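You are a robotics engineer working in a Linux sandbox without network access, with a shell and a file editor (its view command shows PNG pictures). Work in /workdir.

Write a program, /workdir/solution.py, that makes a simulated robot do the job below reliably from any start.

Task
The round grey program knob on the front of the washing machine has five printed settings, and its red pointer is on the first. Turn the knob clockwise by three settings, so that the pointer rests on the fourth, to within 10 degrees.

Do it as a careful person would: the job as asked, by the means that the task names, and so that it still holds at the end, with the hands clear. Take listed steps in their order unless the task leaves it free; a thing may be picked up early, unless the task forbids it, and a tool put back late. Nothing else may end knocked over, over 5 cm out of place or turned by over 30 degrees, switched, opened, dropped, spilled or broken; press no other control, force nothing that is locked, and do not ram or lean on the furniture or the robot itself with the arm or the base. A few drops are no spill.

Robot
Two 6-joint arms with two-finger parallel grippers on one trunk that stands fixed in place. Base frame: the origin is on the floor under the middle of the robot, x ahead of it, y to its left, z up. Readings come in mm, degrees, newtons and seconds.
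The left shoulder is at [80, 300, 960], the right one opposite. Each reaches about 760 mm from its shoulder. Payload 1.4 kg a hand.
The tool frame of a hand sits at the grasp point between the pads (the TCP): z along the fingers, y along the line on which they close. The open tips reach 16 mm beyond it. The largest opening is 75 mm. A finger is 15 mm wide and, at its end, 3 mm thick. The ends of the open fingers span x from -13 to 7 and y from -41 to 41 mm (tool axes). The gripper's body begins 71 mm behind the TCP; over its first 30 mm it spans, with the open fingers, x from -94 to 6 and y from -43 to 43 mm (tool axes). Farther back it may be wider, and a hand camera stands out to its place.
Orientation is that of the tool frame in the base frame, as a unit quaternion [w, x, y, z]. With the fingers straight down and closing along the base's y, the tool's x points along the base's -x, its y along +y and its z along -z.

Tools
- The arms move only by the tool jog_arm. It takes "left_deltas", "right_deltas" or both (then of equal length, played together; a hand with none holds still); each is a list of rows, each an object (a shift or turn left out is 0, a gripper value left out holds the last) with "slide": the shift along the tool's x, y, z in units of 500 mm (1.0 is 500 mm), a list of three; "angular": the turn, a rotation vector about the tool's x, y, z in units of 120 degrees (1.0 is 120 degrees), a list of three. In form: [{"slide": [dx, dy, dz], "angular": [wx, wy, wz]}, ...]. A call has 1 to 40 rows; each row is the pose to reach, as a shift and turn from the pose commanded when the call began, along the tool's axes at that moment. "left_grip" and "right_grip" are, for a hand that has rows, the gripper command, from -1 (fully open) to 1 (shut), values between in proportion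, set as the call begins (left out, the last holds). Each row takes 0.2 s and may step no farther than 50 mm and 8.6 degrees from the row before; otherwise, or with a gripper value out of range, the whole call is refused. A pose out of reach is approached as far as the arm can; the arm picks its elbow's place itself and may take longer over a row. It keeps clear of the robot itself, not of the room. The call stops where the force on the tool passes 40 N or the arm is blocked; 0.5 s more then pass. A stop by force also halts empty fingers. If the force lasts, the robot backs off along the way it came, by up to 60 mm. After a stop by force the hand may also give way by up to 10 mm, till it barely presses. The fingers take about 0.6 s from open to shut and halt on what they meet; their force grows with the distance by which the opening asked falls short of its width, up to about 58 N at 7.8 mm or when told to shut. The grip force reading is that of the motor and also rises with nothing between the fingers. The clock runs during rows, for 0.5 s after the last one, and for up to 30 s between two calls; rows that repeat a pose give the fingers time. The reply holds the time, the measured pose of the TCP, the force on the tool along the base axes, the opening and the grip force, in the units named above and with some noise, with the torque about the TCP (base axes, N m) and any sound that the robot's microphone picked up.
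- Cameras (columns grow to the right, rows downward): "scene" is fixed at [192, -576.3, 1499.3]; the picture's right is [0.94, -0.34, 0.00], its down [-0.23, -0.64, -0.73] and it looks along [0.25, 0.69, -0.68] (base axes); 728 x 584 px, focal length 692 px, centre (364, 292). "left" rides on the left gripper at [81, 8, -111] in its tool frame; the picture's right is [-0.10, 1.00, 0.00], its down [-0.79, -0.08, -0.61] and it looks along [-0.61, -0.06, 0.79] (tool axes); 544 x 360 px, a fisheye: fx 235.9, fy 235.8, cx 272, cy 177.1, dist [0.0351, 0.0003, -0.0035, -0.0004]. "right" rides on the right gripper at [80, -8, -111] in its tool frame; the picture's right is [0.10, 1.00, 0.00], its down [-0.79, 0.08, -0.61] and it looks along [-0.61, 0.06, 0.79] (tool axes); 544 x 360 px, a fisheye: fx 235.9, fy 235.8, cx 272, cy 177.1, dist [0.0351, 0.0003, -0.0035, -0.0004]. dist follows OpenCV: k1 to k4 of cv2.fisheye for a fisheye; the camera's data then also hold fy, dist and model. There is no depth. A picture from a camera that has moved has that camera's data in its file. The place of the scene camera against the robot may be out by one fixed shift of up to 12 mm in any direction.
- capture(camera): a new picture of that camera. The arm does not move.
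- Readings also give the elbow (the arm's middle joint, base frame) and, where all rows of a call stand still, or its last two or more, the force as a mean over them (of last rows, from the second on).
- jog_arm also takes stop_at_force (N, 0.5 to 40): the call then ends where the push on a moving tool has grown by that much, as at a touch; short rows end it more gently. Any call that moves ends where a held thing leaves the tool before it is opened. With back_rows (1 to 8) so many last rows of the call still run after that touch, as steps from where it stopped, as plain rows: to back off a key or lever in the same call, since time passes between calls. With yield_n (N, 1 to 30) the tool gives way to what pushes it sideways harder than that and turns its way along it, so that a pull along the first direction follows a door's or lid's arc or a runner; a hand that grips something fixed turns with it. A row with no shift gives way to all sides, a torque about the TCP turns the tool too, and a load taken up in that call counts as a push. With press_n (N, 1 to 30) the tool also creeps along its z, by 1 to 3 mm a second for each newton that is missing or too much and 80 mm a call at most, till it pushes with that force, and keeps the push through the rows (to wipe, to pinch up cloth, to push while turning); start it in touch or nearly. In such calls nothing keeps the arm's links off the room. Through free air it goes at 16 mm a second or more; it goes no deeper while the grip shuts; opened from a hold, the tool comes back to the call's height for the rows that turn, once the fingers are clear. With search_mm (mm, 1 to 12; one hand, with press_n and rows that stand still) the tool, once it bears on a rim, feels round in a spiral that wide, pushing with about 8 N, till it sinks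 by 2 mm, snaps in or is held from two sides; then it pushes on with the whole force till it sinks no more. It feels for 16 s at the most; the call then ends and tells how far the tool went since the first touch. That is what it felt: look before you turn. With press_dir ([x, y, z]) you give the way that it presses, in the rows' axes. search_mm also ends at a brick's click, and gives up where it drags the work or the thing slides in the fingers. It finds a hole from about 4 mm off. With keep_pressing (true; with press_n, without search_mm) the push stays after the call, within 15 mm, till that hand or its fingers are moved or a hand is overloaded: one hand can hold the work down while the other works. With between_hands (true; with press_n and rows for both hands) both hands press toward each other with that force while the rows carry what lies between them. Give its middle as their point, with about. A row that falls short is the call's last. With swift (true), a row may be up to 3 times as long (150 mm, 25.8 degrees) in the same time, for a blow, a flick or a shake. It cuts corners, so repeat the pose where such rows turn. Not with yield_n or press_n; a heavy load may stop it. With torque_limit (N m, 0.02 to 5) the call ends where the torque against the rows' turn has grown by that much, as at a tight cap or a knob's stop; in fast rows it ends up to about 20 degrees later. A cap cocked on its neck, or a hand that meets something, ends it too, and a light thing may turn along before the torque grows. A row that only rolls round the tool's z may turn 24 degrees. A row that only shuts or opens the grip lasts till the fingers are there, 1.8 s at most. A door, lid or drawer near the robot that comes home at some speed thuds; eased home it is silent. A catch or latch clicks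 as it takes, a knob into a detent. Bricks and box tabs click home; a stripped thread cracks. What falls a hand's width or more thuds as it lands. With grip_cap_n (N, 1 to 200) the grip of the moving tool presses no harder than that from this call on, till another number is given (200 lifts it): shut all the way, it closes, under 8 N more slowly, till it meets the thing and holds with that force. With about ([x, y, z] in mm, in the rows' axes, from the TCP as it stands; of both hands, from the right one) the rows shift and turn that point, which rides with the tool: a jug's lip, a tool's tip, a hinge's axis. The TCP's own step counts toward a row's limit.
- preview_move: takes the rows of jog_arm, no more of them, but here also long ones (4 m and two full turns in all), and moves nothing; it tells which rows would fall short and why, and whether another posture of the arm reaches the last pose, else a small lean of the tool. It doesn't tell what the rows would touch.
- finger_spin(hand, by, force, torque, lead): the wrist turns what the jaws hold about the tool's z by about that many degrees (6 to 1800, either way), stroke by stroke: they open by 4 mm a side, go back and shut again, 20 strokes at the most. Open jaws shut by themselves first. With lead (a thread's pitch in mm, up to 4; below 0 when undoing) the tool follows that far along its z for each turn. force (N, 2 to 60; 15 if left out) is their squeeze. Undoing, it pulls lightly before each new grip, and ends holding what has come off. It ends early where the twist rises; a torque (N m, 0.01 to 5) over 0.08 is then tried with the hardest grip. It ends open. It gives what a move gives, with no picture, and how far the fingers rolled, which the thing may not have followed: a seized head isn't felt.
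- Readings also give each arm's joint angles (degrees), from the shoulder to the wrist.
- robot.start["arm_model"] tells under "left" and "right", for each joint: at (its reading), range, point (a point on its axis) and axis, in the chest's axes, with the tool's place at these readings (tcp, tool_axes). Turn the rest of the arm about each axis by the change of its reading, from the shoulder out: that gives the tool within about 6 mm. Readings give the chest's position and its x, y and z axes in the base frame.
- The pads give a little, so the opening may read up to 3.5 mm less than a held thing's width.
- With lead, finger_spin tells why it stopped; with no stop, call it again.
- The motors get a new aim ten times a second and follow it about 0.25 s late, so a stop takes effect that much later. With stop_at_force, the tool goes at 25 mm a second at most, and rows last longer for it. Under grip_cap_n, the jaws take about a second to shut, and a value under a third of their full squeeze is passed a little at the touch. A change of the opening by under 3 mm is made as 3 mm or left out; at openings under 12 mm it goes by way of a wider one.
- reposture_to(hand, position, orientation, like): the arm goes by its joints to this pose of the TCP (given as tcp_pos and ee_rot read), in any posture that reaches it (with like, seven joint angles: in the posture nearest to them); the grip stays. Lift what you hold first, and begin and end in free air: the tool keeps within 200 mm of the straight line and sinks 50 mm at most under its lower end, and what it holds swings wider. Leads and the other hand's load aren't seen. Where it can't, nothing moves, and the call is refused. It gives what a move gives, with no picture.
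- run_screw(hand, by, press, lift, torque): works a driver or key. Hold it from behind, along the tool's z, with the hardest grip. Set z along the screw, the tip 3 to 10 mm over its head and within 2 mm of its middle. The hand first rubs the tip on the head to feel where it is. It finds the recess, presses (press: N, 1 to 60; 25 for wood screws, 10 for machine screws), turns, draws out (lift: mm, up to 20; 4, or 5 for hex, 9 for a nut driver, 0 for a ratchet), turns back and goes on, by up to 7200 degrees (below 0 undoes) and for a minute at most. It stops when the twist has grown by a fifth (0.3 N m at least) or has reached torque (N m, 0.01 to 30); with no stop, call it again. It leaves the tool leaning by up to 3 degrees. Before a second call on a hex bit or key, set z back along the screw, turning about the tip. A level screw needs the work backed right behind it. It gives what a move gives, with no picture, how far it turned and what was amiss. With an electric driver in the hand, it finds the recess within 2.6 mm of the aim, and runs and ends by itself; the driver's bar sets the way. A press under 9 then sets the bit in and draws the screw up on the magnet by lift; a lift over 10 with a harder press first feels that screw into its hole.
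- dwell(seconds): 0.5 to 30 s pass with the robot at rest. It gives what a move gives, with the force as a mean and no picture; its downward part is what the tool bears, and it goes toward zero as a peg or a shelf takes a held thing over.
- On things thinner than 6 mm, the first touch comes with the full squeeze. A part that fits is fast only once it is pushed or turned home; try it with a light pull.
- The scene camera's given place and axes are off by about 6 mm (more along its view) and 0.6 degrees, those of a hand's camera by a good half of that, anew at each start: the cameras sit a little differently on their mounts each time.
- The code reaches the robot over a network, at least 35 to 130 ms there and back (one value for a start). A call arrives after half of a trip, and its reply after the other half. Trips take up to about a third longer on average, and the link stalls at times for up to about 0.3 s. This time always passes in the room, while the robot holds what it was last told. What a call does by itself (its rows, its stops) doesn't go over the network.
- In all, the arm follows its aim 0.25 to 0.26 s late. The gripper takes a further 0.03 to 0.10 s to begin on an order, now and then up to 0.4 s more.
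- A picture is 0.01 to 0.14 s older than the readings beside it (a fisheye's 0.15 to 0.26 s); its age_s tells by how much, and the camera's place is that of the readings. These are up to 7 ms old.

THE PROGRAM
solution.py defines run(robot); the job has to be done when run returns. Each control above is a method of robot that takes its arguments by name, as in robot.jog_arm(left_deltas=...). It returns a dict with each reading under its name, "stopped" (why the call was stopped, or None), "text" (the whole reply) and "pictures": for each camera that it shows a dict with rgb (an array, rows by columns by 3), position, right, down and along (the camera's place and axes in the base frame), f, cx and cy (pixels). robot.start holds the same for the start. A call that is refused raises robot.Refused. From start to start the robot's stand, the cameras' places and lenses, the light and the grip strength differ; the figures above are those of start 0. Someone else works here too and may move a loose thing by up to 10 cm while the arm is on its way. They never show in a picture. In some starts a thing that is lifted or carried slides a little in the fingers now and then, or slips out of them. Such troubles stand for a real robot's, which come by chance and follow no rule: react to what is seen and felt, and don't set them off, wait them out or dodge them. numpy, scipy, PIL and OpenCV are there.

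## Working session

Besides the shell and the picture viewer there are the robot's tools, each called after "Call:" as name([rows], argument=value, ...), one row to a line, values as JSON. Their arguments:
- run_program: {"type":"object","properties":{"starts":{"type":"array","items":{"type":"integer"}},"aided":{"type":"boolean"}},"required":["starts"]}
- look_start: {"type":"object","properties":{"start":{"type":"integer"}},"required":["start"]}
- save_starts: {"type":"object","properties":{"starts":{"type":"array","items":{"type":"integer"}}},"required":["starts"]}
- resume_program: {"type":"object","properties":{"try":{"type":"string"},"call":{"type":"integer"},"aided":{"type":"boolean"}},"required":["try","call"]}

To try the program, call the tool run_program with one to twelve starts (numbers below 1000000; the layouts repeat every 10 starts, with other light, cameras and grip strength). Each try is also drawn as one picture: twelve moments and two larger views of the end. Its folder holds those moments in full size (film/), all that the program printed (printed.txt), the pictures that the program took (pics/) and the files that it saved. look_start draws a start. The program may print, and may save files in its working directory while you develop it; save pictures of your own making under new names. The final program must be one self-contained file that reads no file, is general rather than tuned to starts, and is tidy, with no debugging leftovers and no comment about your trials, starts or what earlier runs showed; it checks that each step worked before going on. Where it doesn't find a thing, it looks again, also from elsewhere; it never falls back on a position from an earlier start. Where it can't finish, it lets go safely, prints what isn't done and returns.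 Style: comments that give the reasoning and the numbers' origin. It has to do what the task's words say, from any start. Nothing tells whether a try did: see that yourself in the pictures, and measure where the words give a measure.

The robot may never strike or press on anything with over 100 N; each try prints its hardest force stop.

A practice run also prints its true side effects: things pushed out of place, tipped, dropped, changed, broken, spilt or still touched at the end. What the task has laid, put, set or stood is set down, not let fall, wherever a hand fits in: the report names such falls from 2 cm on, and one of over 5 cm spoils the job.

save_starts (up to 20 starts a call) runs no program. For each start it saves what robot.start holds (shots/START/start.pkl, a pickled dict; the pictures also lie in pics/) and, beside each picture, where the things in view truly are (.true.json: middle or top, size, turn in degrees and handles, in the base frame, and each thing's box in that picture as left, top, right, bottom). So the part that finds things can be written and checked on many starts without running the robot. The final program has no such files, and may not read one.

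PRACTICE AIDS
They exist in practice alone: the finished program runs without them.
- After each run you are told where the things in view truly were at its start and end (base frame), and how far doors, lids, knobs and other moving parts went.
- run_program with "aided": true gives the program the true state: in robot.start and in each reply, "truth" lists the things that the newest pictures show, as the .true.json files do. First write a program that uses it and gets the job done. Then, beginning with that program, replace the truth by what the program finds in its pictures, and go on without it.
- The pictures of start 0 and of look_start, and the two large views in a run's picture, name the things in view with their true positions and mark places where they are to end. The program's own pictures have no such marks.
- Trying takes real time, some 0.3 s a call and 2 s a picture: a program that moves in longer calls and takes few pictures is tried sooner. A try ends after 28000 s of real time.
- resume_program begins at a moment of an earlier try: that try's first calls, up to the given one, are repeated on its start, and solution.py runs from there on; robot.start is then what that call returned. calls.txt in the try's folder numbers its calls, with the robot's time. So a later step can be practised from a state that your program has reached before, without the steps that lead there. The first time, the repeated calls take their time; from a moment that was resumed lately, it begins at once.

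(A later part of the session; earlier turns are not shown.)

Call:
run_program(starts=[100,101,102,103,104,105,106,107,108,109,110,111])

```text
start 100: the program ran to its end; ended at 80 s after 56 calls; force stops 0; side effects: none; picture: runs/009_start100/film.png
truly, at the start (base frame, mm): wash program dial middle [600.0, 95.0, 911.0], turned to -0.0 degrees (shut 0.0, open 200.0); detergent drawer middle [401.0, 228.0, 894.0], slid to 125.0 (shut 0.0, open 170.0); laundry detergent jug middle [750.0, 247.0, 1114.0], turned -3.0 degrees; spot gel bottle middle [757.0, 375.0, 1110.0], turned -5.0 degrees; fabric rinse bottle middle [788.0, 110.0, 1069.0], turned -3.0 degrees; fabric rinse bottle cap middle [788.0, 110.0, 1146.0], turned -3.0 degrees; scent bead bottle middle [859.0, 364.0, 1105.0], turned -5.0 degrees; stain spray trigger middle [849.0, 213.0, 1150.0], turned to -0.0 degrees (shut 0.0, open 20.0); stain spray middle [862.0, 184.0, 1083.0], turned -65.0 degrees; washer power button middle [711.0, -20.0, 881.0], slid to -0.0 (shut 0.0, open 4.0); washer start button middle [757.0, -66.0, 881.0], slid to -0.0 (shut 0.0, open 4.0)
truly, at the end (base frame, mm): wash program dial middle [600.0, 95.0, 911.0], turned to 150.9 degrees (shut 0.0, open 200.0); detergent drawer middle [401.0, 228.0, 894.0], slid to 125.0 (shut 0.0, open 170.0); laundry detergent jug middle [750.0, 247.0, 1114.0], turned -3.0 degrees; spot gel bottle middle [757.0, 375.0, 1110.0], turned -5.0 degrees; washer power button middle [711.0, -20.0, 881.0], slid to -0.0 (shut 0.0, open 4.0); washer start button middle [757.0, -66.0, 881.0], slid to -0.0 (shut 0.0, open 4.0); fabric rinse bottle middle [788.0, 110.0, 1069.0], turned -3.0 degrees; laundry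 detergent jug cap middle [742.0, 247.0, 1239.0], turned -3.0 degrees; fabric rinse bottle cap middle [788.0, 110.0, 1146.0], turned -3.0 degrees; scent bead bottle middle [859.0, 364.0, 1105.0], turned -5.0 degrees; stain spray trigger middle [849.0, 213.0, 1150.0], turned to -0.0 degrees (shut 0.0, open 20.0); stain spray middle [862.0, 184.0, 1083.0], turned -65.0 degrees
truly, parts that move: wash program dial turns from 0 (shut) to 200 (open) degrees: -0 at the start, -0 to 150.9 on the way, 150.9 at the end; detergent drawer slides from 0 (shut) to 170 (open) mm: 125 at the start, 125 to 125 on the way, 125 at the end; stain spray trigger turns from 0 (shut) to 20 (open) degrees: -0 at the start, -0 to -0 on the way, -0 at the end; washer power button slides from 0 (shut) to 4 (open) mm: -0 at the start, -0 to -0 on the way, -0 at the end; washer start button slides from 0 (shut) to 4 (open) mm: -0 at the start, -0 to -0 on the way, -0 at the end; washer door turns from 0 (shut) to 125 (open) degrees: 4.5 at the start, 4.5 to 4.5 on the way, 4.5 at the end
Found the knob at [594.  88. 915.], its settings 49.2 degrees apart.
The pointer has 100.7 degrees to go.
The pointer has 53.0 degrees to go.
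The pointer has -0.9 degrees to go.
Done: the pointer rests on the fourth setting, and the hand is clear.

start 101: the program ran to its end; ended at 80 s after 57 calls; force stops 0; side effects: none; picture: runs/009_start101/film.png
truly, at the start (base frame, mm): wash program dial middle [671.0, 95.0, 911.0], turned to -0.0 degrees (shut 0.0, open 200.0); detergent drawer middle [472.0, 228.0, 894.0], slid to 125.0 (shut 0.0, open 170.0); lower linen cupboard right door middle [310.0, 666.0, 857.0], turned to 0.0 degrees (shut 0.0, open 88.0)
truly, at the end (base frame, mm): wash program dial middle [671.0, 95.0, 911.0], turned to 150.0 degrees (shut 0.0, open 200.0); detergent drawer middle [472.0, 228.0, 894.0], slid to 125.0 (shut 0.0, open 170.0); washer power button middle [782.0, -20.0, 881.0], slid to -0.0 (shut 0.0, open 4.0); lower linen cupboard right door middle [310.0, 666.0, 857.0], turned to 0.0 degrees (shut 0.0, open 88.0); washer start button middle [828.0, -66.0, 881.0], slid to -0.0 (shut 0.0, open 4.0); fabric rinse bottle middle [859.0, 110.0, 1069.0], turned -3.0 degrees; fabric rinse bottle cap middle [859.0, 110.0, 1146.0], turned -3.0 degrees; laundry detergent jug middle [821.0, 247.0, 1114.0], turned -3.0 degrees; laundry detergent jug cap middle [813.0, 247.0, 1239.0], turned -3.0 degrees; stain spray middle [933.0, 184.0, 1083.0], turned -65.0 degrees; stain spray trigger middle [920.0, 213.0, 1150.0], turned to -0.0 degrees (shut 0.0, open 20.0)
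truly, parts that move: wash program dial turns from 0 (shut) to 200 (open) degrees: -0 at the start, -0 to 150 on the way, 150 at the end; detergent drawer slides from 0 (shut) to 170 (open) mm: 125 at the start, 125 to 125 on the way, 125 at the end; lower linen cupboard right door turns from 0 (shut) to 88 (open) degrees: 0 at the start, 0 to 0 on the way, 0 at the end; washer power button slides from 0 (shut) to 4 (open) mm: -0 at the start, -0 to -0 on the way, -0 at the end; washer start button slides from 0 (shut) to 4 (open) mm: -0 at the start, -0 to -0 on the way, -0 at the end; stain spray trigger turns from 0 (shut) to 20 (open) degrees: -0 at the start, -0 to -0 on the way, -0 at the end; washer door turns from 0 (shut) to 125 (open) degrees: 4.5 at the start, 4.5 to 4.5 on the way, 4.5 at the end
Found the knob at [671.  84. 913.], its settings 49.2 degrees apart.
The pointer has 102.7 degrees to go.
The pointer has 50.7 degrees to go.
The pointer has -0.0 degrees to go.
Done: the pointer rests on the fourth setting, and the hand is clear.

start 102: the program ran to its end; ended at 79 s after 56 calls; force stops 0; side effects: none; picture: runs/009_start102/film.png
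truly, at the start (base frame, mm): wash program dial middle [635.0, 60.0, 911.0], turned to -0.0 degrees (shut 0.0, open 200.0); detergent drawer middle [437.0, 192.0, 894.0], slid to 125.0 (shut 0.0, open 170.0); lower linen cupboard right door middle [274.0, 630.0, 857.0], turned to 0.0 degrees (shut 0.0, open 88.0); washer power button middle [747.0, -55.0, 881.0], slid to -0.0 (shut 0.0, open 4.0); washer start button middle [793.0, -101.0, 881.0], slid to -0.0 (shut 0.0, open 4.0)
truly, at the end (base frame, mm): wash program dial middle [635.0, 60.0, 911.0], turned to 149.0 degrees (shut 0.0, open 200.0); detergent drawer middle [437.0, 192.0, 894.0], slid to 125.0 (shut 0.0, open 170.0); lower linen cupboard right door middle [274.0, 630.0, 857.0], turned to 0.0 degrees (shut 0.0, open 88.0); washer power button middle [747.0, -55.0, 881.0], slid to -0.0 (shut 0.0, open 4.0); washer start button middle [793.0, -101.0, 881.0], slid to -0.0 (shut 0.0, open 4.0); fabric rinse bottle middle [824.0, 74.0, 1069.0], turned -3.0 degrees; fabric rinse bottle cap middle [824.0, 74.0, 1146.0], turned -3.0 degrees; laundry detergent jug middle [786.0, 212.0, 1114.0], turned -3.0 degrees; laundry detergent jug cap middle [778.0, 212.0, 1239.0], turned -3.0 degrees; stain spray middle [898.0, 149.0, 1083.0], turned -65.0 degrees; stain spray trigger middle [885.0, 177.0, 1150.0], turned to -0.0 degrees (shut 0.0, open 20.0)
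truly, parts that move: wash program dial turns from 0 (shut) to 200 (open) degrees: -0 at the start, -0 to 149 on the way, 149 at the end; detergent drawer slides from 0 (shut) to 170 (open) mm: 125 at the start, 125 to 125 on the way, 125 at the end; lower linen cupboard right door turns from 0 (shut) to 88 (open) degrees: 0 at the start, 0 to 0 on the way, 0 at the end; washer power button slides from 0 (shut) to 4 (open) mm: -0 at the start, -0 to -0 on the way, -0 at the end; washer start button slides from 0 (shut) to 4 (open) mm: -0 at the start, -0 to -0 on the way, -0 at the end; stain spray trigger turns from 0 (shut) to 20 (open) degrees: -0 at the start, -0 to -0 on the way, -0 at the end; washer door turns from 0 (shut) to 125 (open) degrees: 4.5 at the start, 4.5 to 4.5 on the way, 4.5 at the end
Found the knob at [622.  63. 923.], its settings 49.3 degrees apart.
The pointer has 100.8 degrees to go.
The pointer has 51.9 degrees to go.
The pointer has 0.6 degrees to go.
Done: the pointer rests on the fourth setting, and the hand is clear.

start 103: the program ran to its end; ended at 78 s after 57 calls; force stops 0; side effects: none; picture: runs/009_start103/film.png
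truly, at the start (base frame, mm): wash program dial middle [600.0, 95.0, 911.0], turned to -0.0 degrees (shut 0.0, open 200.0); detergent drawer middle [401.0, 228.0, 894.0], slid to 125.0 (shut 0.0, open 170.0); laundry detergent jug middle [750.0, 247.0, 1114.0], turned -3.0 degrees; spot gel bottle middle [757.0, 375.0, 1110.0], turned -5.0 degrees; laundry detergent jug cap middle [742.0, 247.0, 1239.0], turned -3.0 degrees; fabric rinse bottle middle [788.0, 110.0, 1069.0], turned -3.0 degrees; fabric rinse bottle cap middle [788.0, 110.0, 1146.0], turned -3.0 degrees; scent bead bottle middle [859.0, 364.0, 1105.0], turned -5.0 degrees; stain spray middle [862.0, 184.0, 1083.0], turned -65.0 degrees; washer power button middle [711.0, -20.0, 881.0], slid to -0.0 (shut 0.0, open 4.0); washer start button middle [757.0, -66.0, 881.0], slid to -0.0 (shut 0.0, open 4.0)
truly, at the end (base frame, mm): wash program dial middle [600.0, 95.0, 911.0], turned to 150.3 degrees (shut 0.0, open 200.0); detergent drawer middle [401.0, 228.0, 894.0], slid to 125.0 (shut 0.0, open 170.0); laundry detergent jug middle [750.0, 247.0, 1114.0], turned -3.0 degrees; washer power button middle [711.0, -20.0, 881.0], slid to -0.0 (shut 0.0, open 4.0); spot gel bottle middle [757.0, 375.0, 1110.0], turned -5.0 degrees; washer start button middle [757.0, -66.0, 881.0], slid to -0.0 (shut 0.0, open 4.0); fabric rinse bottle middle [788.0, 110.0, 1069.0], turned -3.0 degrees; laundry detergent jug cap middle [742.0, 247.0, 1239.0], turned -3.0 degrees; fabric rinse bottle cap middle [788.0, 110.0, 1146.0], turned -3.0 degrees; scent bead bottle middle [859.0, 364.0, 1105.0], turned -5.0 degrees; stain spray trigger middle [849.0, 213.0, 1150.0], turned to -0.0 degrees (shut 0.0, open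 20.0); stain spray middle [862.0, 184.0, 1083.0], turned -65.0 degrees
truly, parts that move: wash program dial turns from 0 (shut) to 200 (open) degrees: -0 at the start, -0 to 150.3 on the way, 150.3 at the end; detergent drawer slides from 0 (shut) to 170 (open) mm: 125 at the start, 125 to 125 on the way, 125 at the end; washer power button slides from 0 (shut) to 4 (open) mm: -0 at the start, -0 to -0 on the way, -0 at the end; washer start button slides from 0 (shut) to 4 (open) mm: -0 at the start, -0 to -0 on the way, -0 at the end; stain spray trigger turns from 0 (shut) to 20 (open) degrees: -0 at the start, -0 to -0 on the way, -0 at the end; washer door turns from 0 (shut) to 125 (open) degrees: 4.5 at the start, 4.5 to 4.5 on the way, 4.5 at the end
Found the knob at [599.  84. 915.], its settings 49.2 degrees apart.
The pointer has 101.0 degrees to go.
The pointer has 52.6 degrees to go.
The pointer has -0.3 degrees to go.
Done: the pointer rests on the fourth setting, and the hand is clear.

start 104: the program ran to its end; ended at 80 s after 57 calls; force stops 0; side effects: none; picture: runs/009_start104/film.png
truly, at the start (base frame, mm): wash program dial middle [671.0, 95.0, 911.0], turned to -0.0 degrees (shut 0.0, open 200.0); detergent drawer middle [472.0, 228.0, 894.0], slid to 125.0 (shut 0.0, open 170.0); lower linen cupboard right door middle [310.0, 666.0, 857.0], turned to 0.0 degrees (shut 0.0, open 88.0)
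truly, at the end (base frame, mm): wash program dial middle [671.0, 95.0, 911.0], turned to 147.3 degrees (shut 0.0, open 200.0); detergent drawer middle [472.0, 228.0, 894.0], slid to 125.0 (shut 0.0, open 170.0); washer power button middle [782.0, -20.0, 881.0], slid to -0.0 (shut 0.0, open 4.0); lower linen cupboard right door middle [310.0, 666.0, 857.0], turned to 0.0 degrees (shut 0.0, open 88.0); washer start button middle [828.0, -66.0, 881.0], slid to -0.0 (shut 0.0, open 4.0); fabric rinse bottle middle [859.0, 110.0, 1069.0], turned -3.0 degrees; fabric rinse bottle cap middle [859.0, 110.0, 1146.0], turned -3.0 degrees; laundry detergent jug middle [821.0, 247.0, 1114.0], turned -3.0 degrees; laundry detergent jug cap middle [813.0, 247.0, 1239.0], turned -3.0 degrees; stain spray middle [933.0, 184.0, 1083.0], turned -65.0 degrees; stain spray trigger middle [920.0, 213.0, 1150.0], turned to -0.0 degrees (shut 0.0, open 20.0)
truly, parts that move: wash program dial turns from 0 (shut) to 200 (open) degrees: -0 at the start, -0 to 147.3 on the way, 147.3 at the end; detergent drawer slides from 0 (shut) to 170 (open) mm: 125 at the start, 125 to 125 on the way, 125 at the end; lower linen cupboard right door turns from 0 (shut) to 88 (open) degrees: 0 at the start, 0 to 0 on the way, 0 at the end; washer power button slides from 0 (shut) to 4 (open) mm: -0 at the start, -0 to -0 on the way, -0 at the end; washer start button slides from 0 (shut) to 4 (open) mm: -0 at the start, -0 to -0 on the way, -0 at the end; stain spray trigger turns from 0 (shut) to 20 (open) degrees: -0 at the start, -0 to -0 on the way, -0 at the end; washer door turns from 0 (shut) to 125 (open) degrees: 4.5 at the start, 4.5 to 4.5 on the way, 4.5 at the end
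Found the knob at [668.  97. 928.], its settings 49.2 degrees apart.
The pointer has 100.9 degrees to go.
The pointer has 50.7 degrees to go.
The pointer has 1.9 degrees to go.
Done: the pointer rests on the fourth setting, and the hand is clear.

start 105: the program ran to its end; ended at 78 s after 57 calls; force stops 0; side effects: none; picture: runs/009_start105/film.png
truly, at the start (base frame, mm): wash program dial middle [635.0, 60.0, 911.0], turned to -0.0 degrees (shut 0.0, open 200.0); detergent drawer middle [437.0, 192.0, 894.0], slid to 125.0 (shut 0.0, open 170.0); lower linen cupboard right door middle [274.0, 630.0, 857.0], turned to 0.0 degrees (shut 0.0, open 88.0); washer power button middle [747.0, -55.0, 881.0], slid to -0.0 (shut 0.0, open 4.0); washer start button middle [793.0, -101.0, 881.0], slid to -0.0 (shut 0.0, open 4.0)
truly, at the end (base frame, mm): wash program dial middle [635.0, 60.0, 911.0], turned to 149.8 degrees (shut 0.0, open 200.0); detergent drawer middle [437.0, 192.0, 894.0], slid to 125.0 (shut 0.0, open 170.0); lower linen cupboard right door middle [274.0, 630.0, 857.0], turned to 0.0 degrees (shut 0.0, open 88.0); washer power button middle [747.0, -55.0, 881.0], slid to -0.0 (shut 0.0, open 4.0); washer start button middle [793.0, -101.0, 881.0], slid to -0.0 (shut 0.0, open 4.0); fabric rinse bottle middle [824.0, 74.0, 1069.0], turned -3.0 degrees; fabric rinse bottle cap middle [824.0, 74.0, 1146.0], turned -3.0 degrees; laundry detergent jug middle [786.0, 212.0, 1114.0], turned -3.0 degrees; laundry detergent jug cap middle [778.0, 212.0, 1239.0], turned -3.0 degrees; stain spray middle [898.0, 149.0, 1083.0], turned -65.0 degrees; stain spray trigger middle [885.0, 177.0, 1150.0], turned to -0.0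 degrees (shut 0.0, open 20.0)
truly, parts that move: wash program dial turns from 0 (shut) to 200 (open) degrees: -0 at the start, -0 to 149.8 on the way, 149.8 at the end; detergent drawer slides from 0 (shut) to 170 (open) mm: 125 at the start, 125 to 125 on the way, 125 at the end; lower linen cupboard right door turns from 0 (shut) to 88 (open) degrees: 0 at the start, 0 to 0 on the way, 0 at the end; washer power button slides from 0 (shut) to 4 (open) mm: -0 at the start, -0 to -0 on the way, -0 at the end; washer start button slides from 0 (shut) to 4 (open) mm: -0 at the start, -0 to -0 on the way, -0 at the end; stain spray trigger turns from 0 (shut) to 20 (open) degrees: -0 at the start, -0 to -0 on the way, -0 at the end; washer door turns from 0 (shut) to 125 (open) degrees: 4.5 at the start, 4.5 to 4.5 on the way, 4.5 at the end
Found the knob at [635.  47. 914.], its settings 49.2 degrees apart.
The pointer has 101.2 degrees to go.
The pointer has 52.3 degrees to go.
The pointer has 0.2 degrees to go.
Done: the pointer rests on the fourth setting, and the hand is clear.

start 106: the program ran to its end; ended at 82 s after 57 calls; force stops 0; side effects: none; picture: runs/009_start106/film.png
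truly, at the start (base frame, mm): wash program dial middle [600.0, 95.0, 911.0], turned to -0.0 degrees (shut 0.0, open 200.0); detergent drawer middle [401.0, 228.0, 894.0], slid to 125.0 (shut 0.0, open 170.0); laundry detergent jug middle [750.0, 247.0, 1114.0], turned -3.0 degrees; spot gel bottle middle [757.0, 375.0, 1110.0], turned -5.0 degrees; fabric rinse bottle middle [788.0, 110.0, 1069.0], turned -3.0 degrees; fabric rinse bottle cap middle [788.0, 110.0, 1146.0], turned -3.0 degrees; scent bead bottle middle [859.0, 364.0, 1105.0], turned -5.0 degrees; stain spray trigger middle [849.0, 213.0, 1150.0], turned to -0.0 degrees (shut 0.0, open 20.0); stain spray middle [862.0, 184.0, 1083.0], turned -65.0 degrees; washer power button middle [711.0, -20.0, 881.0], slid to -0.0 (shut 0.0, open 4.0); washer start button middle [757.0, -66.0, 881.0], slid to -0.0 (shut 0.0, open 4.0)
truly, at the end (base frame, mm): wash program dial middle [600.0, 95.0, 911.0], turned to 149.1 degrees (shut 0.0, open 200.0); detergent drawer middle [401.0, 228.0, 894.0], slid to 125.0 (shut 0.0, open 170.0); laundry detergent jug middle [750.0, 247.0, 1114.0], turned -3.0 degrees; washer power button middle [711.0, -20.0, 881.0], slid to -0.0 (shut 0.0, open 4.0); spot gel bottle middle [757.0, 375.0, 1110.0], turned -5.0 degrees; washer start button middle [757.0, -66.0, 881.0], slid to -0.0 (shut 0.0, open 4.0); fabric rinse bottle middle [788.0, 110.0, 1069.0], turned -3.0 degrees; laundry detergent jug cap middle [742.0, 247.0, 1239.0], turned -3.0 degrees; fabric rinse bottle cap middle [788.0, 110.0, 1146.0], turned -3.0 degrees; scent bead bottle middle [859.0, 364.0, 1105.0], turned -5.0 degrees; stain spray trigger middle [849.0, 213.0, 1150.0], turned to -0.0 degrees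 (shut 0.0, open 20.0); stain spray middle [862.0, 184.0, 1083.0], turned -65.0 degrees
truly, parts that move: wash program dial turns from 0 (shut) to 200 (open) degrees: -0 at the start, -0 to 149.1 on the way, 149.1 at the end; detergent drawer slides from 0 (shut) to 170 (open) mm: 125 at the start, 125 to 125 on the way, 125 at the end; stain spray trigger turns from 0 (shut) to 20 (open) degrees: -0 at the start, -0 to -0 on the way, -0 at the end; washer power button slides from 0 (shut) to 4 (open) mm: -0 at the start, -0 to -0 on the way, -0 at the end; washer start button slides from 0 (shut) to 4 (open) mm: -0 at the start, -0 to -0 on the way, -0 at the end; washer door turns from 0 (shut) to 125 (open) degrees: 4.5 at the start, 4.5 to 4.5 on the way, 4.5 at the end
Found the knob at [596.  97. 923.], its settings 48.9 degrees apart.
The pointer has 102.3 degrees to go.
The pointer has 49.1 degrees to go.
The pointer has 0.5 degrees to go.
Done: the pointer rests on the fourth setting, and the hand is clear.

start 107: the program ran to its end; ended at 78 s after 60 calls; force stops 0; side effects: none; picture: runs/009_start107/film.png
truly, at the start (base frame, mm): wash program dial middle [671.0, 95.0, 911.0], turned to -0.0 degrees (shut 0.0, open 200.0); detergent drawer middle [472.0, 228.0, 894.0], slid to 125.0 (shut 0.0, open 170.0); lower linen cupboard right door middle [310.0, 666.0, 857.0], turned to 0.0 degrees (shut 0.0, open 88.0)
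truly, at the end (base frame, mm): wash program dial middle [671.0, 95.0, 911.0], turned to 149.4 degrees (shut 0.0, open 200.0); detergent drawer middle [472.0, 228.0, 894.0], slid to 125.0 (shut 0.0, open 170.0); washer power button middle [782.0, -20.0, 881.0], slid to -0.0 (shut 0.0, open 4.0); lower linen cupboard right door middle [310.0, 666.0, 857.0], turned to 0.0 degrees (shut 0.0, open 88.0); washer start button middle [828.0, -66.0, 881.0], slid to -0.0 (shut 0.0, open 4.0); fabric rinse bottle middle [859.0, 110.0, 1069.0], turned -3.0 degrees; fabric rinse bottle cap middle [859.0, 110.0, 1146.0], turned -3.0 degrees; laundry detergent jug middle [821.0, 247.0, 1114.0], turned -3.0 degrees; laundry detergent jug cap middle [813.0, 247.0, 1239.0], turned -3.0 degrees; stain spray middle [933.0, 184.0, 1083.0], turned -65.0 degrees; stain spray trigger middle [920.0, 213.0, 1150.0], turned to -0.0 degrees (shut 0.0, open 20.0)
truly, parts that move: wash program dial turns from 0 (shut) to 200 (open) degrees: -0 at the start, -0 to 149.4 on the way, 149.4 at the end; detergent drawer slides from 0 (shut) to 170 (open) mm: 125 at the start, 125 to 125 on the way, 125 at the end; lower linen cupboard right door turns from 0 (shut) to 88 (open) degrees: 0 at the start, 0 to 0 on the way, 0 at the end; washer power button slides from 0 (shut) to 4 (open) mm: -0 at the start, -0 to -0 on the way, -0 at the end; washer start button slides from 0 (shut) to 4 (open) mm: -0 at the start, -0 to -0 on the way, -0 at the end; stain spray trigger turns from 0 (shut) to 20 (open) degrees: -0 at the start, -0 to -0 on the way, -0 at the end; washer door turns from 0 (shut) to 125 (open) degrees: 4.5 at the start, 4.5 to 4.5 on the way, 4.5 at the end
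Found the knob at [668.  83. 917.], its settings 49.1 degrees apart.
The pointer has 100.8 degrees to go.
The pointer has 49.8 degrees to go.
The pointer has 0.4 degrees to go.
Done: the pointer rests on the fourth setting, and the hand is clear.

start 108: the program ran to its end; ended at 84 s after 57 calls; force stops 0; side effects: none; picture: runs/009_start108/film.png
truly, at the start (base frame, mm): wash program dial middle [635.0, 60.0, 911.0], turned to -0.0 degrees (shut 0.0, open 200.0); detergent drawer middle [437.0, 192.0, 894.0], slid to 125.0 (shut 0.0, open 170.0); lower linen cupboard right door middle [274.0, 630.0, 857.0], turned to 0.0 degrees (shut 0.0, open 88.0); washer power button middle [747.0, -55.0, 881.0], slid to -0.0 (shut 0.0, open 4.0); washer start button middle [793.0, -101.0, 881.0], slid to -0.0 (shut 0.0, open 4.0)
truly, at the end (base frame, mm): wash program dial middle [635.0, 60.0, 911.0], turned to 149.4 degrees (shut 0.0, open 200.0); detergent drawer middle [437.0, 192.0, 894.0], slid to 125.0 (shut 0.0, open 170.0); lower linen cupboard right door middle [274.0, 630.0, 857.0], turned to 0.0 degrees (shut 0.0, open 88.0); washer power button middle [747.0, -55.0, 881.0], slid to -0.0 (shut 0.0, open 4.0); washer start button middle [793.0, -101.0, 881.0], slid to -0.0 (shut 0.0, open 4.0); fabric rinse bottle middle [824.0, 74.0, 1069.0], turned -3.0 degrees; fabric rinse bottle cap middle [824.0, 74.0, 1146.0], turned -3.0 degrees; laundry detergent jug middle [786.0, 212.0, 1114.0], turned -3.0 degrees; laundry detergent jug cap middle [778.0, 212.0, 1239.0], turned -3.0 degrees; stain spray middle [898.0, 149.0, 1083.0], turned -65.0 degrees; stain spray trigger middle [885.0, 177.0, 1150.0], turned to -0.0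 degrees (shut 0.0, open 20.0)
truly, parts that move: wash program dial turns from 0 (shut) to 200 (open) degrees: -0 at the start, -0 to 149.4 on the way, 149.4 at the end; detergent drawer slides from 0 (shut) to 170 (open) mm: 125 at the start, 125 to 125 on the way, 125 at the end; lower linen cupboard right door turns from 0 (shut) to 88 (open) degrees: 0 at the start, 0 to 0 on the way, 0 at the end; washer power button slides from 0 (shut) to 4 (open) mm: -0 at the start, -0 to -0 on the way, -0 at the end; washer start button slides from 0 (shut) to 4 (open) mm: -0 at the start, -0 to -0 on the way, -0 at the end; stain spray trigger turns from 0 (shut) to 20 (open) degrees: -0 at the start, -0 to -0 on the way, -0 at the end; washer door turns from 0 (shut) to 125 (open) degrees: 4.5 at the start, 4.5 to 4.5 on the way, 4.5 at the end
Found the knob at [632.  58. 918.], its settings 49.2 degrees apart.
The pointer has 101.7 degrees to go.
The pointer has 50.3 degrees to go.
The pointer has -0.2 degrees to go.
Done: the pointer rests on the fourth setting, and the hand is clear.

start 109: the program ran to its end; ended at 76 s after 56 calls; force stops 0; side effects: none; picture: runs/009_start109/film.png
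truly, at the start (base frame, mm): wash program dial middle [600.0, 95.0, 911.0], turned to -0.0 degrees (shut 0.0, open 200.0); detergent drawer middle [401.0, 228.0, 894.0], slid to 125.0 (shut 0.0, open 170.0); laundry detergent jug middle [750.0, 247.0, 1114.0], turned -3.0 degrees; spot gel bottle middle [757.0, 375.0, 1110.0], turned -5.0 degrees; fabric rinse bottle middle [788.0, 110.0, 1069.0], turned -3.0 degrees; fabric rinse bottle cap middle [788.0, 110.0, 1146.0], turned -3.0 degrees; scent bead bottle middle [859.0, 364.0, 1105.0], turned -5.0 degrees; stain spray trigger middle [849.0, 213.0, 1150.0], turned to -0.0 degrees (shut 0.0, open 20.0); stain spray middle [862.0, 184.0, 1083.0], turned -65.0 degrees; washer power button middle [711.0, -20.0, 881.0], slid to -0.0 (shut 0.0, open 4.0); washer start button middle [757.0, -66.0, 881.0], slid to -0.0 (shut 0.0, open 4.0)
truly, at the end (base frame, mm): wash program dial middle [600.0, 95.0, 911.0], turned to 148.6 degrees (shut 0.0, open 200.0); detergent drawer middle [401.0, 228.0, 894.0], slid to 125.0 (shut 0.0, open 170.0); washer power button middle [711.0, -20.0, 881.0], slid to -0.0 (shut 0.0, open 4.0); laundry detergent jug middle [750.0, 247.0, 1114.0], turned -3.0 degrees; spot gel bottle middle [757.0, 375.0, 1110.0], turned -5.0 degrees; washer start button middle [757.0, -66.0, 881.0], slid to -0.0 (shut 0.0, open 4.0); fabric rinse bottle middle [788.0, 110.0, 1069.0], turned -3.0 degrees; laundry detergent jug cap middle [742.0, 247.0, 1239.0], turned -3.0 degrees; fabric rinse bottle cap middle [788.0, 110.0, 1146.0], turned -3.0 degrees; scent bead bottle middle [859.0, 364.0, 1105.0], turned -5.0 degrees; stain spray trigger middle [849.0, 213.0, 1150.0], turned to -0.0 degrees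 (shut 0.0, open 20.0); stain spray middle [862.0, 184.0, 1083.0], turned -65.0 degrees
truly, parts that move: wash program dial turns from 0 (shut) to 200 (open) degrees: -0 at the start, -0 to 148.6 on the way, 148.6 at the end; detergent drawer slides from 0 (shut) to 170 (open) mm: 125 at the start, 125 to 125 on the way, 125 at the end; stain spray trigger turns from 0 (shut) to 20 (open) degrees: -0 at the start, -0 to -0 on the way, -0 at the end; washer power button slides from 0 (shut) to 4 (open) mm: -0 at the start, -0 to -0 on the way, -0 at the end; washer start button slides from 0 (shut) to 4 (open) mm: -0 at the start, -0 to -0 on the way, -0 at the end; washer door turns from 0 (shut) to 125 (open) degrees: 4.5 at the start, 4.5 to 4.5 on the way, 4.5 at the end
Found the knob at [595.  76. 914.], its settings 49.2 degrees apart.
The pointer has 99.6 degrees to go.
The pointer has 51.9 degrees to go.
The pointer has 1.6 degrees to go.
Done: the pointer rests on the fourth setting, and the hand is clear.

start 110: the program ran to its end; ended at 79 s after 56 calls; force stops 0; side effects: none; picture: runs/009_start110/film.png
truly, at the start (base frame, mm): wash program dial middle [600.0, 95.0, 911.0], turned to -0.0 degrees (shut 0.0, open 200.0); detergent drawer middle [401.0, 228.0, 894.0], slid to 125.0 (shut 0.0, open 170.0); laundry detergent jug middle [750.0, 247.0, 1114.0], turned -3.0 degrees; spot gel bottle middle [757.0, 375.0, 1110.0], turned -5.0 degrees; laundry detergent jug cap middle [742.0, 247.0, 1239.0], turned -3.0 degrees; fabric rinse bottle middle [788.0, 110.0, 1069.0], turned -3.0 degrees; fabric rinse bottle cap middle [788.0, 110.0, 1146.0], turned -3.0 degrees; scent bead bottle middle [859.0, 364.0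, 1105.0], turned -5.0 degrees; stain spray trigger middle [849.0, 213.0, 1150.0], turned to -0.0 degrees (shut 0.0, open 20.0); stain spray middle [862.0, 184.0, 1083.0], turned -65.0 degrees; washer power button middle [711.0, -20.0, 881.0], slid to -0.0 (shut 0.0, open 4.0); washer start button middle [757.0, -66.0, 881.0], slid to -0.0 (shut 0.0, open 4.0)
truly, at the end (base frame, mm): wash program dial middle [600.0, 95.0, 911.0], turned to 149.9 degrees (shut 0.0, open 200.0); detergent drawer middle [401.0, 228.0, 894.0], slid to 125.0 (shut 0.0, open 170.0); laundry detergent jug middle [750.0, 247.0, 1114.0], turned -3.0 degrees; washer power button middle [711.0, -20.0, 881.0], slid to -0.0 (shut 0.0, open 4.0); spot gel bottle middle [757.0, 375.0, 1110.0], turned -5.0 degrees; washer start button middle [757.0, -66.0, 881.0], slid to -0.0 (shut 0.0, open 4.0); fabric rinse bottle middle [788.0, 110.0, 1069.0], turned -3.0 degrees; laundry detergent jug cap middle [742.0, 247.0, 1239.0], turned -3.0 degrees; fabric rinse bottle cap middle [788.0, 110.0, 1146.0], turned -3.0 degrees; scent bead bottle middle [859.0, 364.0, 1105.0], turned -5.0 degrees; stain spray middle [862.0, 184.0, 1083.0], turned -65.0 degrees
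truly, parts that move: wash program dial turns from 0 (shut) to 200 (open) degrees: -0 at the start, -0 to 149.9 on the way, 149.9 at the end; detergent drawer slides from 0 (shut) to 170 (open) mm: 125 at the start, 125 to 125 on the way, 125 at the end; stain spray trigger turns from 0 (shut) to 20 (open) degrees: -0 at the start, -0 to -0 on the way, -0 at the end; washer power button slides from 0 (shut) to 4 (open) mm: -0 at the start, -0 to -0 on the way, -0 at the end; washer start button slides from 0 (shut) to 4 (open) mm: -0 at the start, -0 to -0 on the way, -0 at the end; washer door turns from 0 (shut) to 125 (open) degrees: 4.5 at the start, 4.5 to 4.5 on the way, 4.5 at the end
Found the knob at [595.  88. 918.], its settings 49.3 degrees apart.
The pointer has 101.8 degrees to go.
The pointer has 52.4 degrees to go.
The pointer has -0.2 degrees to go.
Done: the pointer rests on the fourth setting, and the hand is clear.

start 111: the program ran to its end; ended at 78 s after 58 calls; force stops 0; side effects: none; picture: runs/009_start111/film.png
truly, at the start (base frame, mm): wash program dial middle [671.0, 95.0, 911.0], turned to -0.0 degrees (shut 0.0, open 200.0); detergent drawer middle [472.0, 228.0, 894.0], slid to 125.0 (shut 0.0, open 170.0); lower linen cupboard right door middle [310.0, 666.0, 857.0], turned to 0.0 degrees (shut 0.0, open 88.0)
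truly, at the end (base frame, mm): wash program dial middle [671.0, 95.0, 911.0], turned to 148.7 degrees (shut 0.0, open 200.0); detergent drawer middle [472.0, 228.0, 894.0], slid to 125.0 (shut 0.0, open 170.0); washer power button middle [782.0, -20.0, 881.0], slid to -0.0 (shut 0.0, open 4.0); lower linen cupboard right door middle [310.0, 666.0, 857.0], turned to 0.0 degrees (shut 0.0, open 88.0); washer start button middle [828.0, -66.0, 881.0], slid to -0.0 (shut 0.0, open 4.0); fabric rinse bottle middle [859.0, 110.0, 1069.0], turned -3.0 degrees; fabric rinse bottle cap middle [859.0, 110.0, 1146.0], turned -3.0 degrees; laundry detergent jug middle [821.0, 247.0, 1114.0], turned -3.0 degrees; laundry detergent jug cap middle [813.0, 247.0, 1239.0], turned -3.0 degrees; stain spray middle [933.0, 184.0, 1083.0], turned -65.0 degrees; stain spray trigger middle [920.0, 213.0, 1150.0], turned to -0.0 degrees (shut 0.0, open 20.0)
truly, parts that move: wash program dial turns from 0 (shut) to 200 (open) degrees: -0 at the start, -0 to 148.7 on the way, 148.7 at the end; detergent drawer slides from 0 (shut) to 170 (open) mm: 125 at the start, 125 to 125 on the way, 125 at the end; lower linen cupboard right door turns from 0 (shut) to 88 (open) degrees: 0 at the start, 0 to 0 on the way, 0 at the end; washer power button slides from 0 (shut) to 4 (open) mm: -0 at the start, -0 to -0 on the way, -0 at the end; washer start button slides from 0 (shut) to 4 (open) mm: -0 at the start, -0 to -0 on the way, -0 at the end; stain spray trigger turns from 0 (shut) to 20 (open) degrees: -0 at the start, -0 to -0 on the way, -0 at the end; washer door turns from 0 (shut) to 125 (open) degrees: 4.5 at the start, 4.5 to 4.5 on the way, 4.5 at the end
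Found the knob at [672.  83. 917.], its settings 49.0 degrees apart.
The pointer has 100.8 degrees to go.
The pointer has 51.5 degrees to go.
The pointer has 0.6 degrees to go.
Done: the pointer rests on the fourth setting, and the hand is clear.
```

```bash
cd /workdir; python3 - <<'E'
import glob,cv2,numpy as np
ims=[]
for d in sorted(glob.glob('runs/009_start*')):
    im=cv2.imread(sorted(glob.glob(d+'/pics/*_right.png'))[-1])[10:160,195:345]
    im=cv2.resize(im[::-1,::-1],None,fx=1.6,fy=1.6,interpolation=cv2.INTER_CUBIC)
    cv2.putText(im,d[-3:],(5,230),0,.7,(255,0,0),2); ims.append(im)
cv2.imwrite('dev/a.png',np.vstack([np.hstack(ims[:6]),np.hstack(ims[6:])]))
E
```

```text
(no output)
```

View /workdir/dev/a.png

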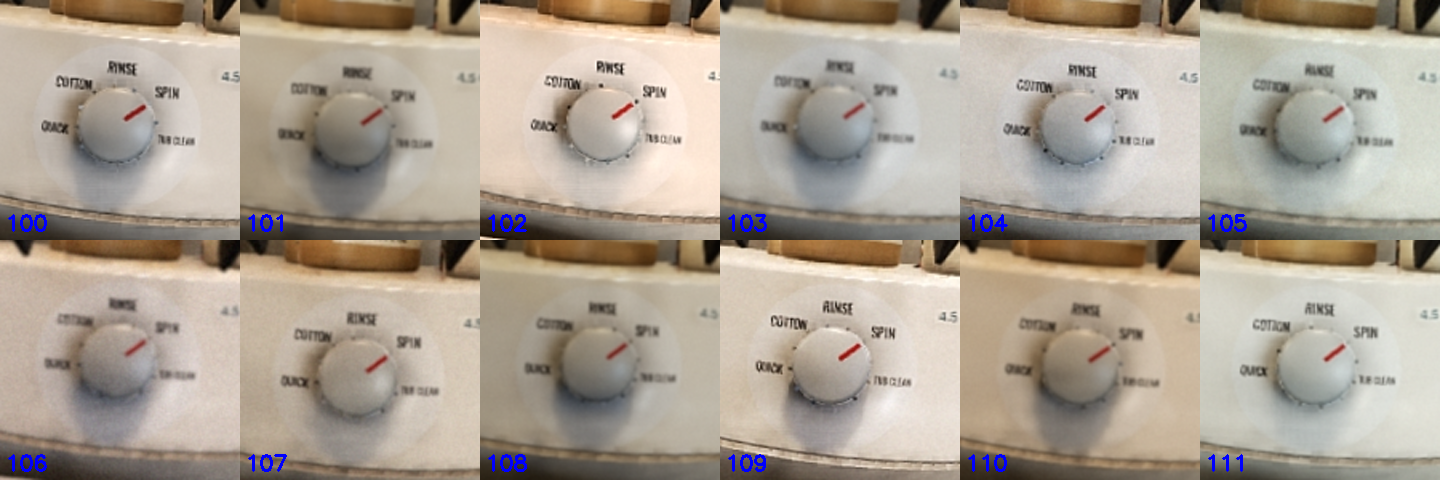

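Call:
run_program(starts=[20])

```text
start 20: the program ran to its end; ended at 82 s after 57 calls; force stops 0; side effects: none; picture: runs/010_start20/film.png
truly, at the start (base frame, mm): wash program dial middle [600.0, 95.0, 911.0], turned to -0.0 degrees (shut 0.0, open 200.0); detergent drawer middle [401.0, 228.0, 894.0], slid to 125.0 (shut 0.0, open 170.0); laundry detergent jug middle [750.0, 247.0, 1114.0], turned -3.0 degrees; spot gel bottle middle [757.0, 375.0, 1110.0], turned -5.0 degrees; fabric rinse bottle middle [788.0, 110.0, 1069.0], turned -3.0 degrees; fabric rinse bottle cap middle [788.0, 110.0, 1146.0], turned -3.0 degrees; scent bead bottle middle [859.0, 364.0, 1105.0], turned -5.0 degrees; stain spray trigger middle [849.0, 213.0, 1150.0], turned to -0.0 degrees (shut 0.0, open 20.0); stain spray middle [862.0, 184.0, 1083.0], turned -65.0 degrees; washer power button middle [711.0, -20.0, 881.0], slid to -0.0 (shut 0.0, open 4.0); washer start button middle [757.0, -66.0, 881.0], slid to -0.0 (shut 0.0, open 4.0)
truly, at the end (base frame, mm): wash program dial middle [600.0, 95.0, 911.0], turned to 149.7 degrees (shut 0.0, open 200.0); detergent drawer middle [401.0, 228.0, 894.0], slid to 125.0 (shut 0.0, open 170.0); laundry detergent jug middle [750.0, 247.0, 1114.0], turned -3.0 degrees; washer power button middle [711.0, -20.0, 881.0], slid to -0.0 (shut 0.0, open 4.0); spot gel bottle middle [757.0, 375.0, 1110.0], turned -5.0 degrees; fabric rinse bottle middle [788.0, 110.0, 1069.0], turned -3.0 degrees; washer start button middle [757.0, -66.0, 881.0], slid to -0.0 (shut 0.0, open 4.0); laundry detergent jug cap middle [742.0, 247.0, 1239.0], turned -3.0 degrees; fabric rinse bottle cap middle [788.0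, 110.0, 1146.0], turned -3.0 degrees; scent bead bottle middle [859.0, 364.0, 1105.0], turned -5.0 degrees; stain spray middle [862.0, 184.0, 1083.0], turned -65.0 degrees
truly, parts that move: wash program dial turns from 0 (shut) to 200 (open) degrees: -0 at the start, -0 to 149.7 on the way, 149.7 at the end; detergent drawer slides from 0 (shut) to 170 (open) mm: 125 at the start, 125 to 125 on the way, 125 at the end; stain spray trigger turns from 0 (shut) to 20 (open) degrees: -0 at the start, -0 to -0 on the way, -0 at the end; washer power button slides from 0 (shut) to 4 (open) mm: -0 at the start, -0 to -0 on the way, -0 at the end; washer start button slides from 0 (shut) to 4 (open) mm: -0 at the start, -0 to -0 on the way, -0 at the end; washer door turns from 0 (shut) to 125 (open) degrees: 4.5 at the start, 4.5 to 4.5 on the way, 4.5 at the end
Found the knob at [595.  86. 919.], its settings 49.3 degrees apart.
The pointer has 100.6 degrees to go.
The pointer has 51.7 degrees to go.
The pointer has 0.3 degrees to go.
Done: the pointer rests on the fourth setting, and the hand is clear.
```

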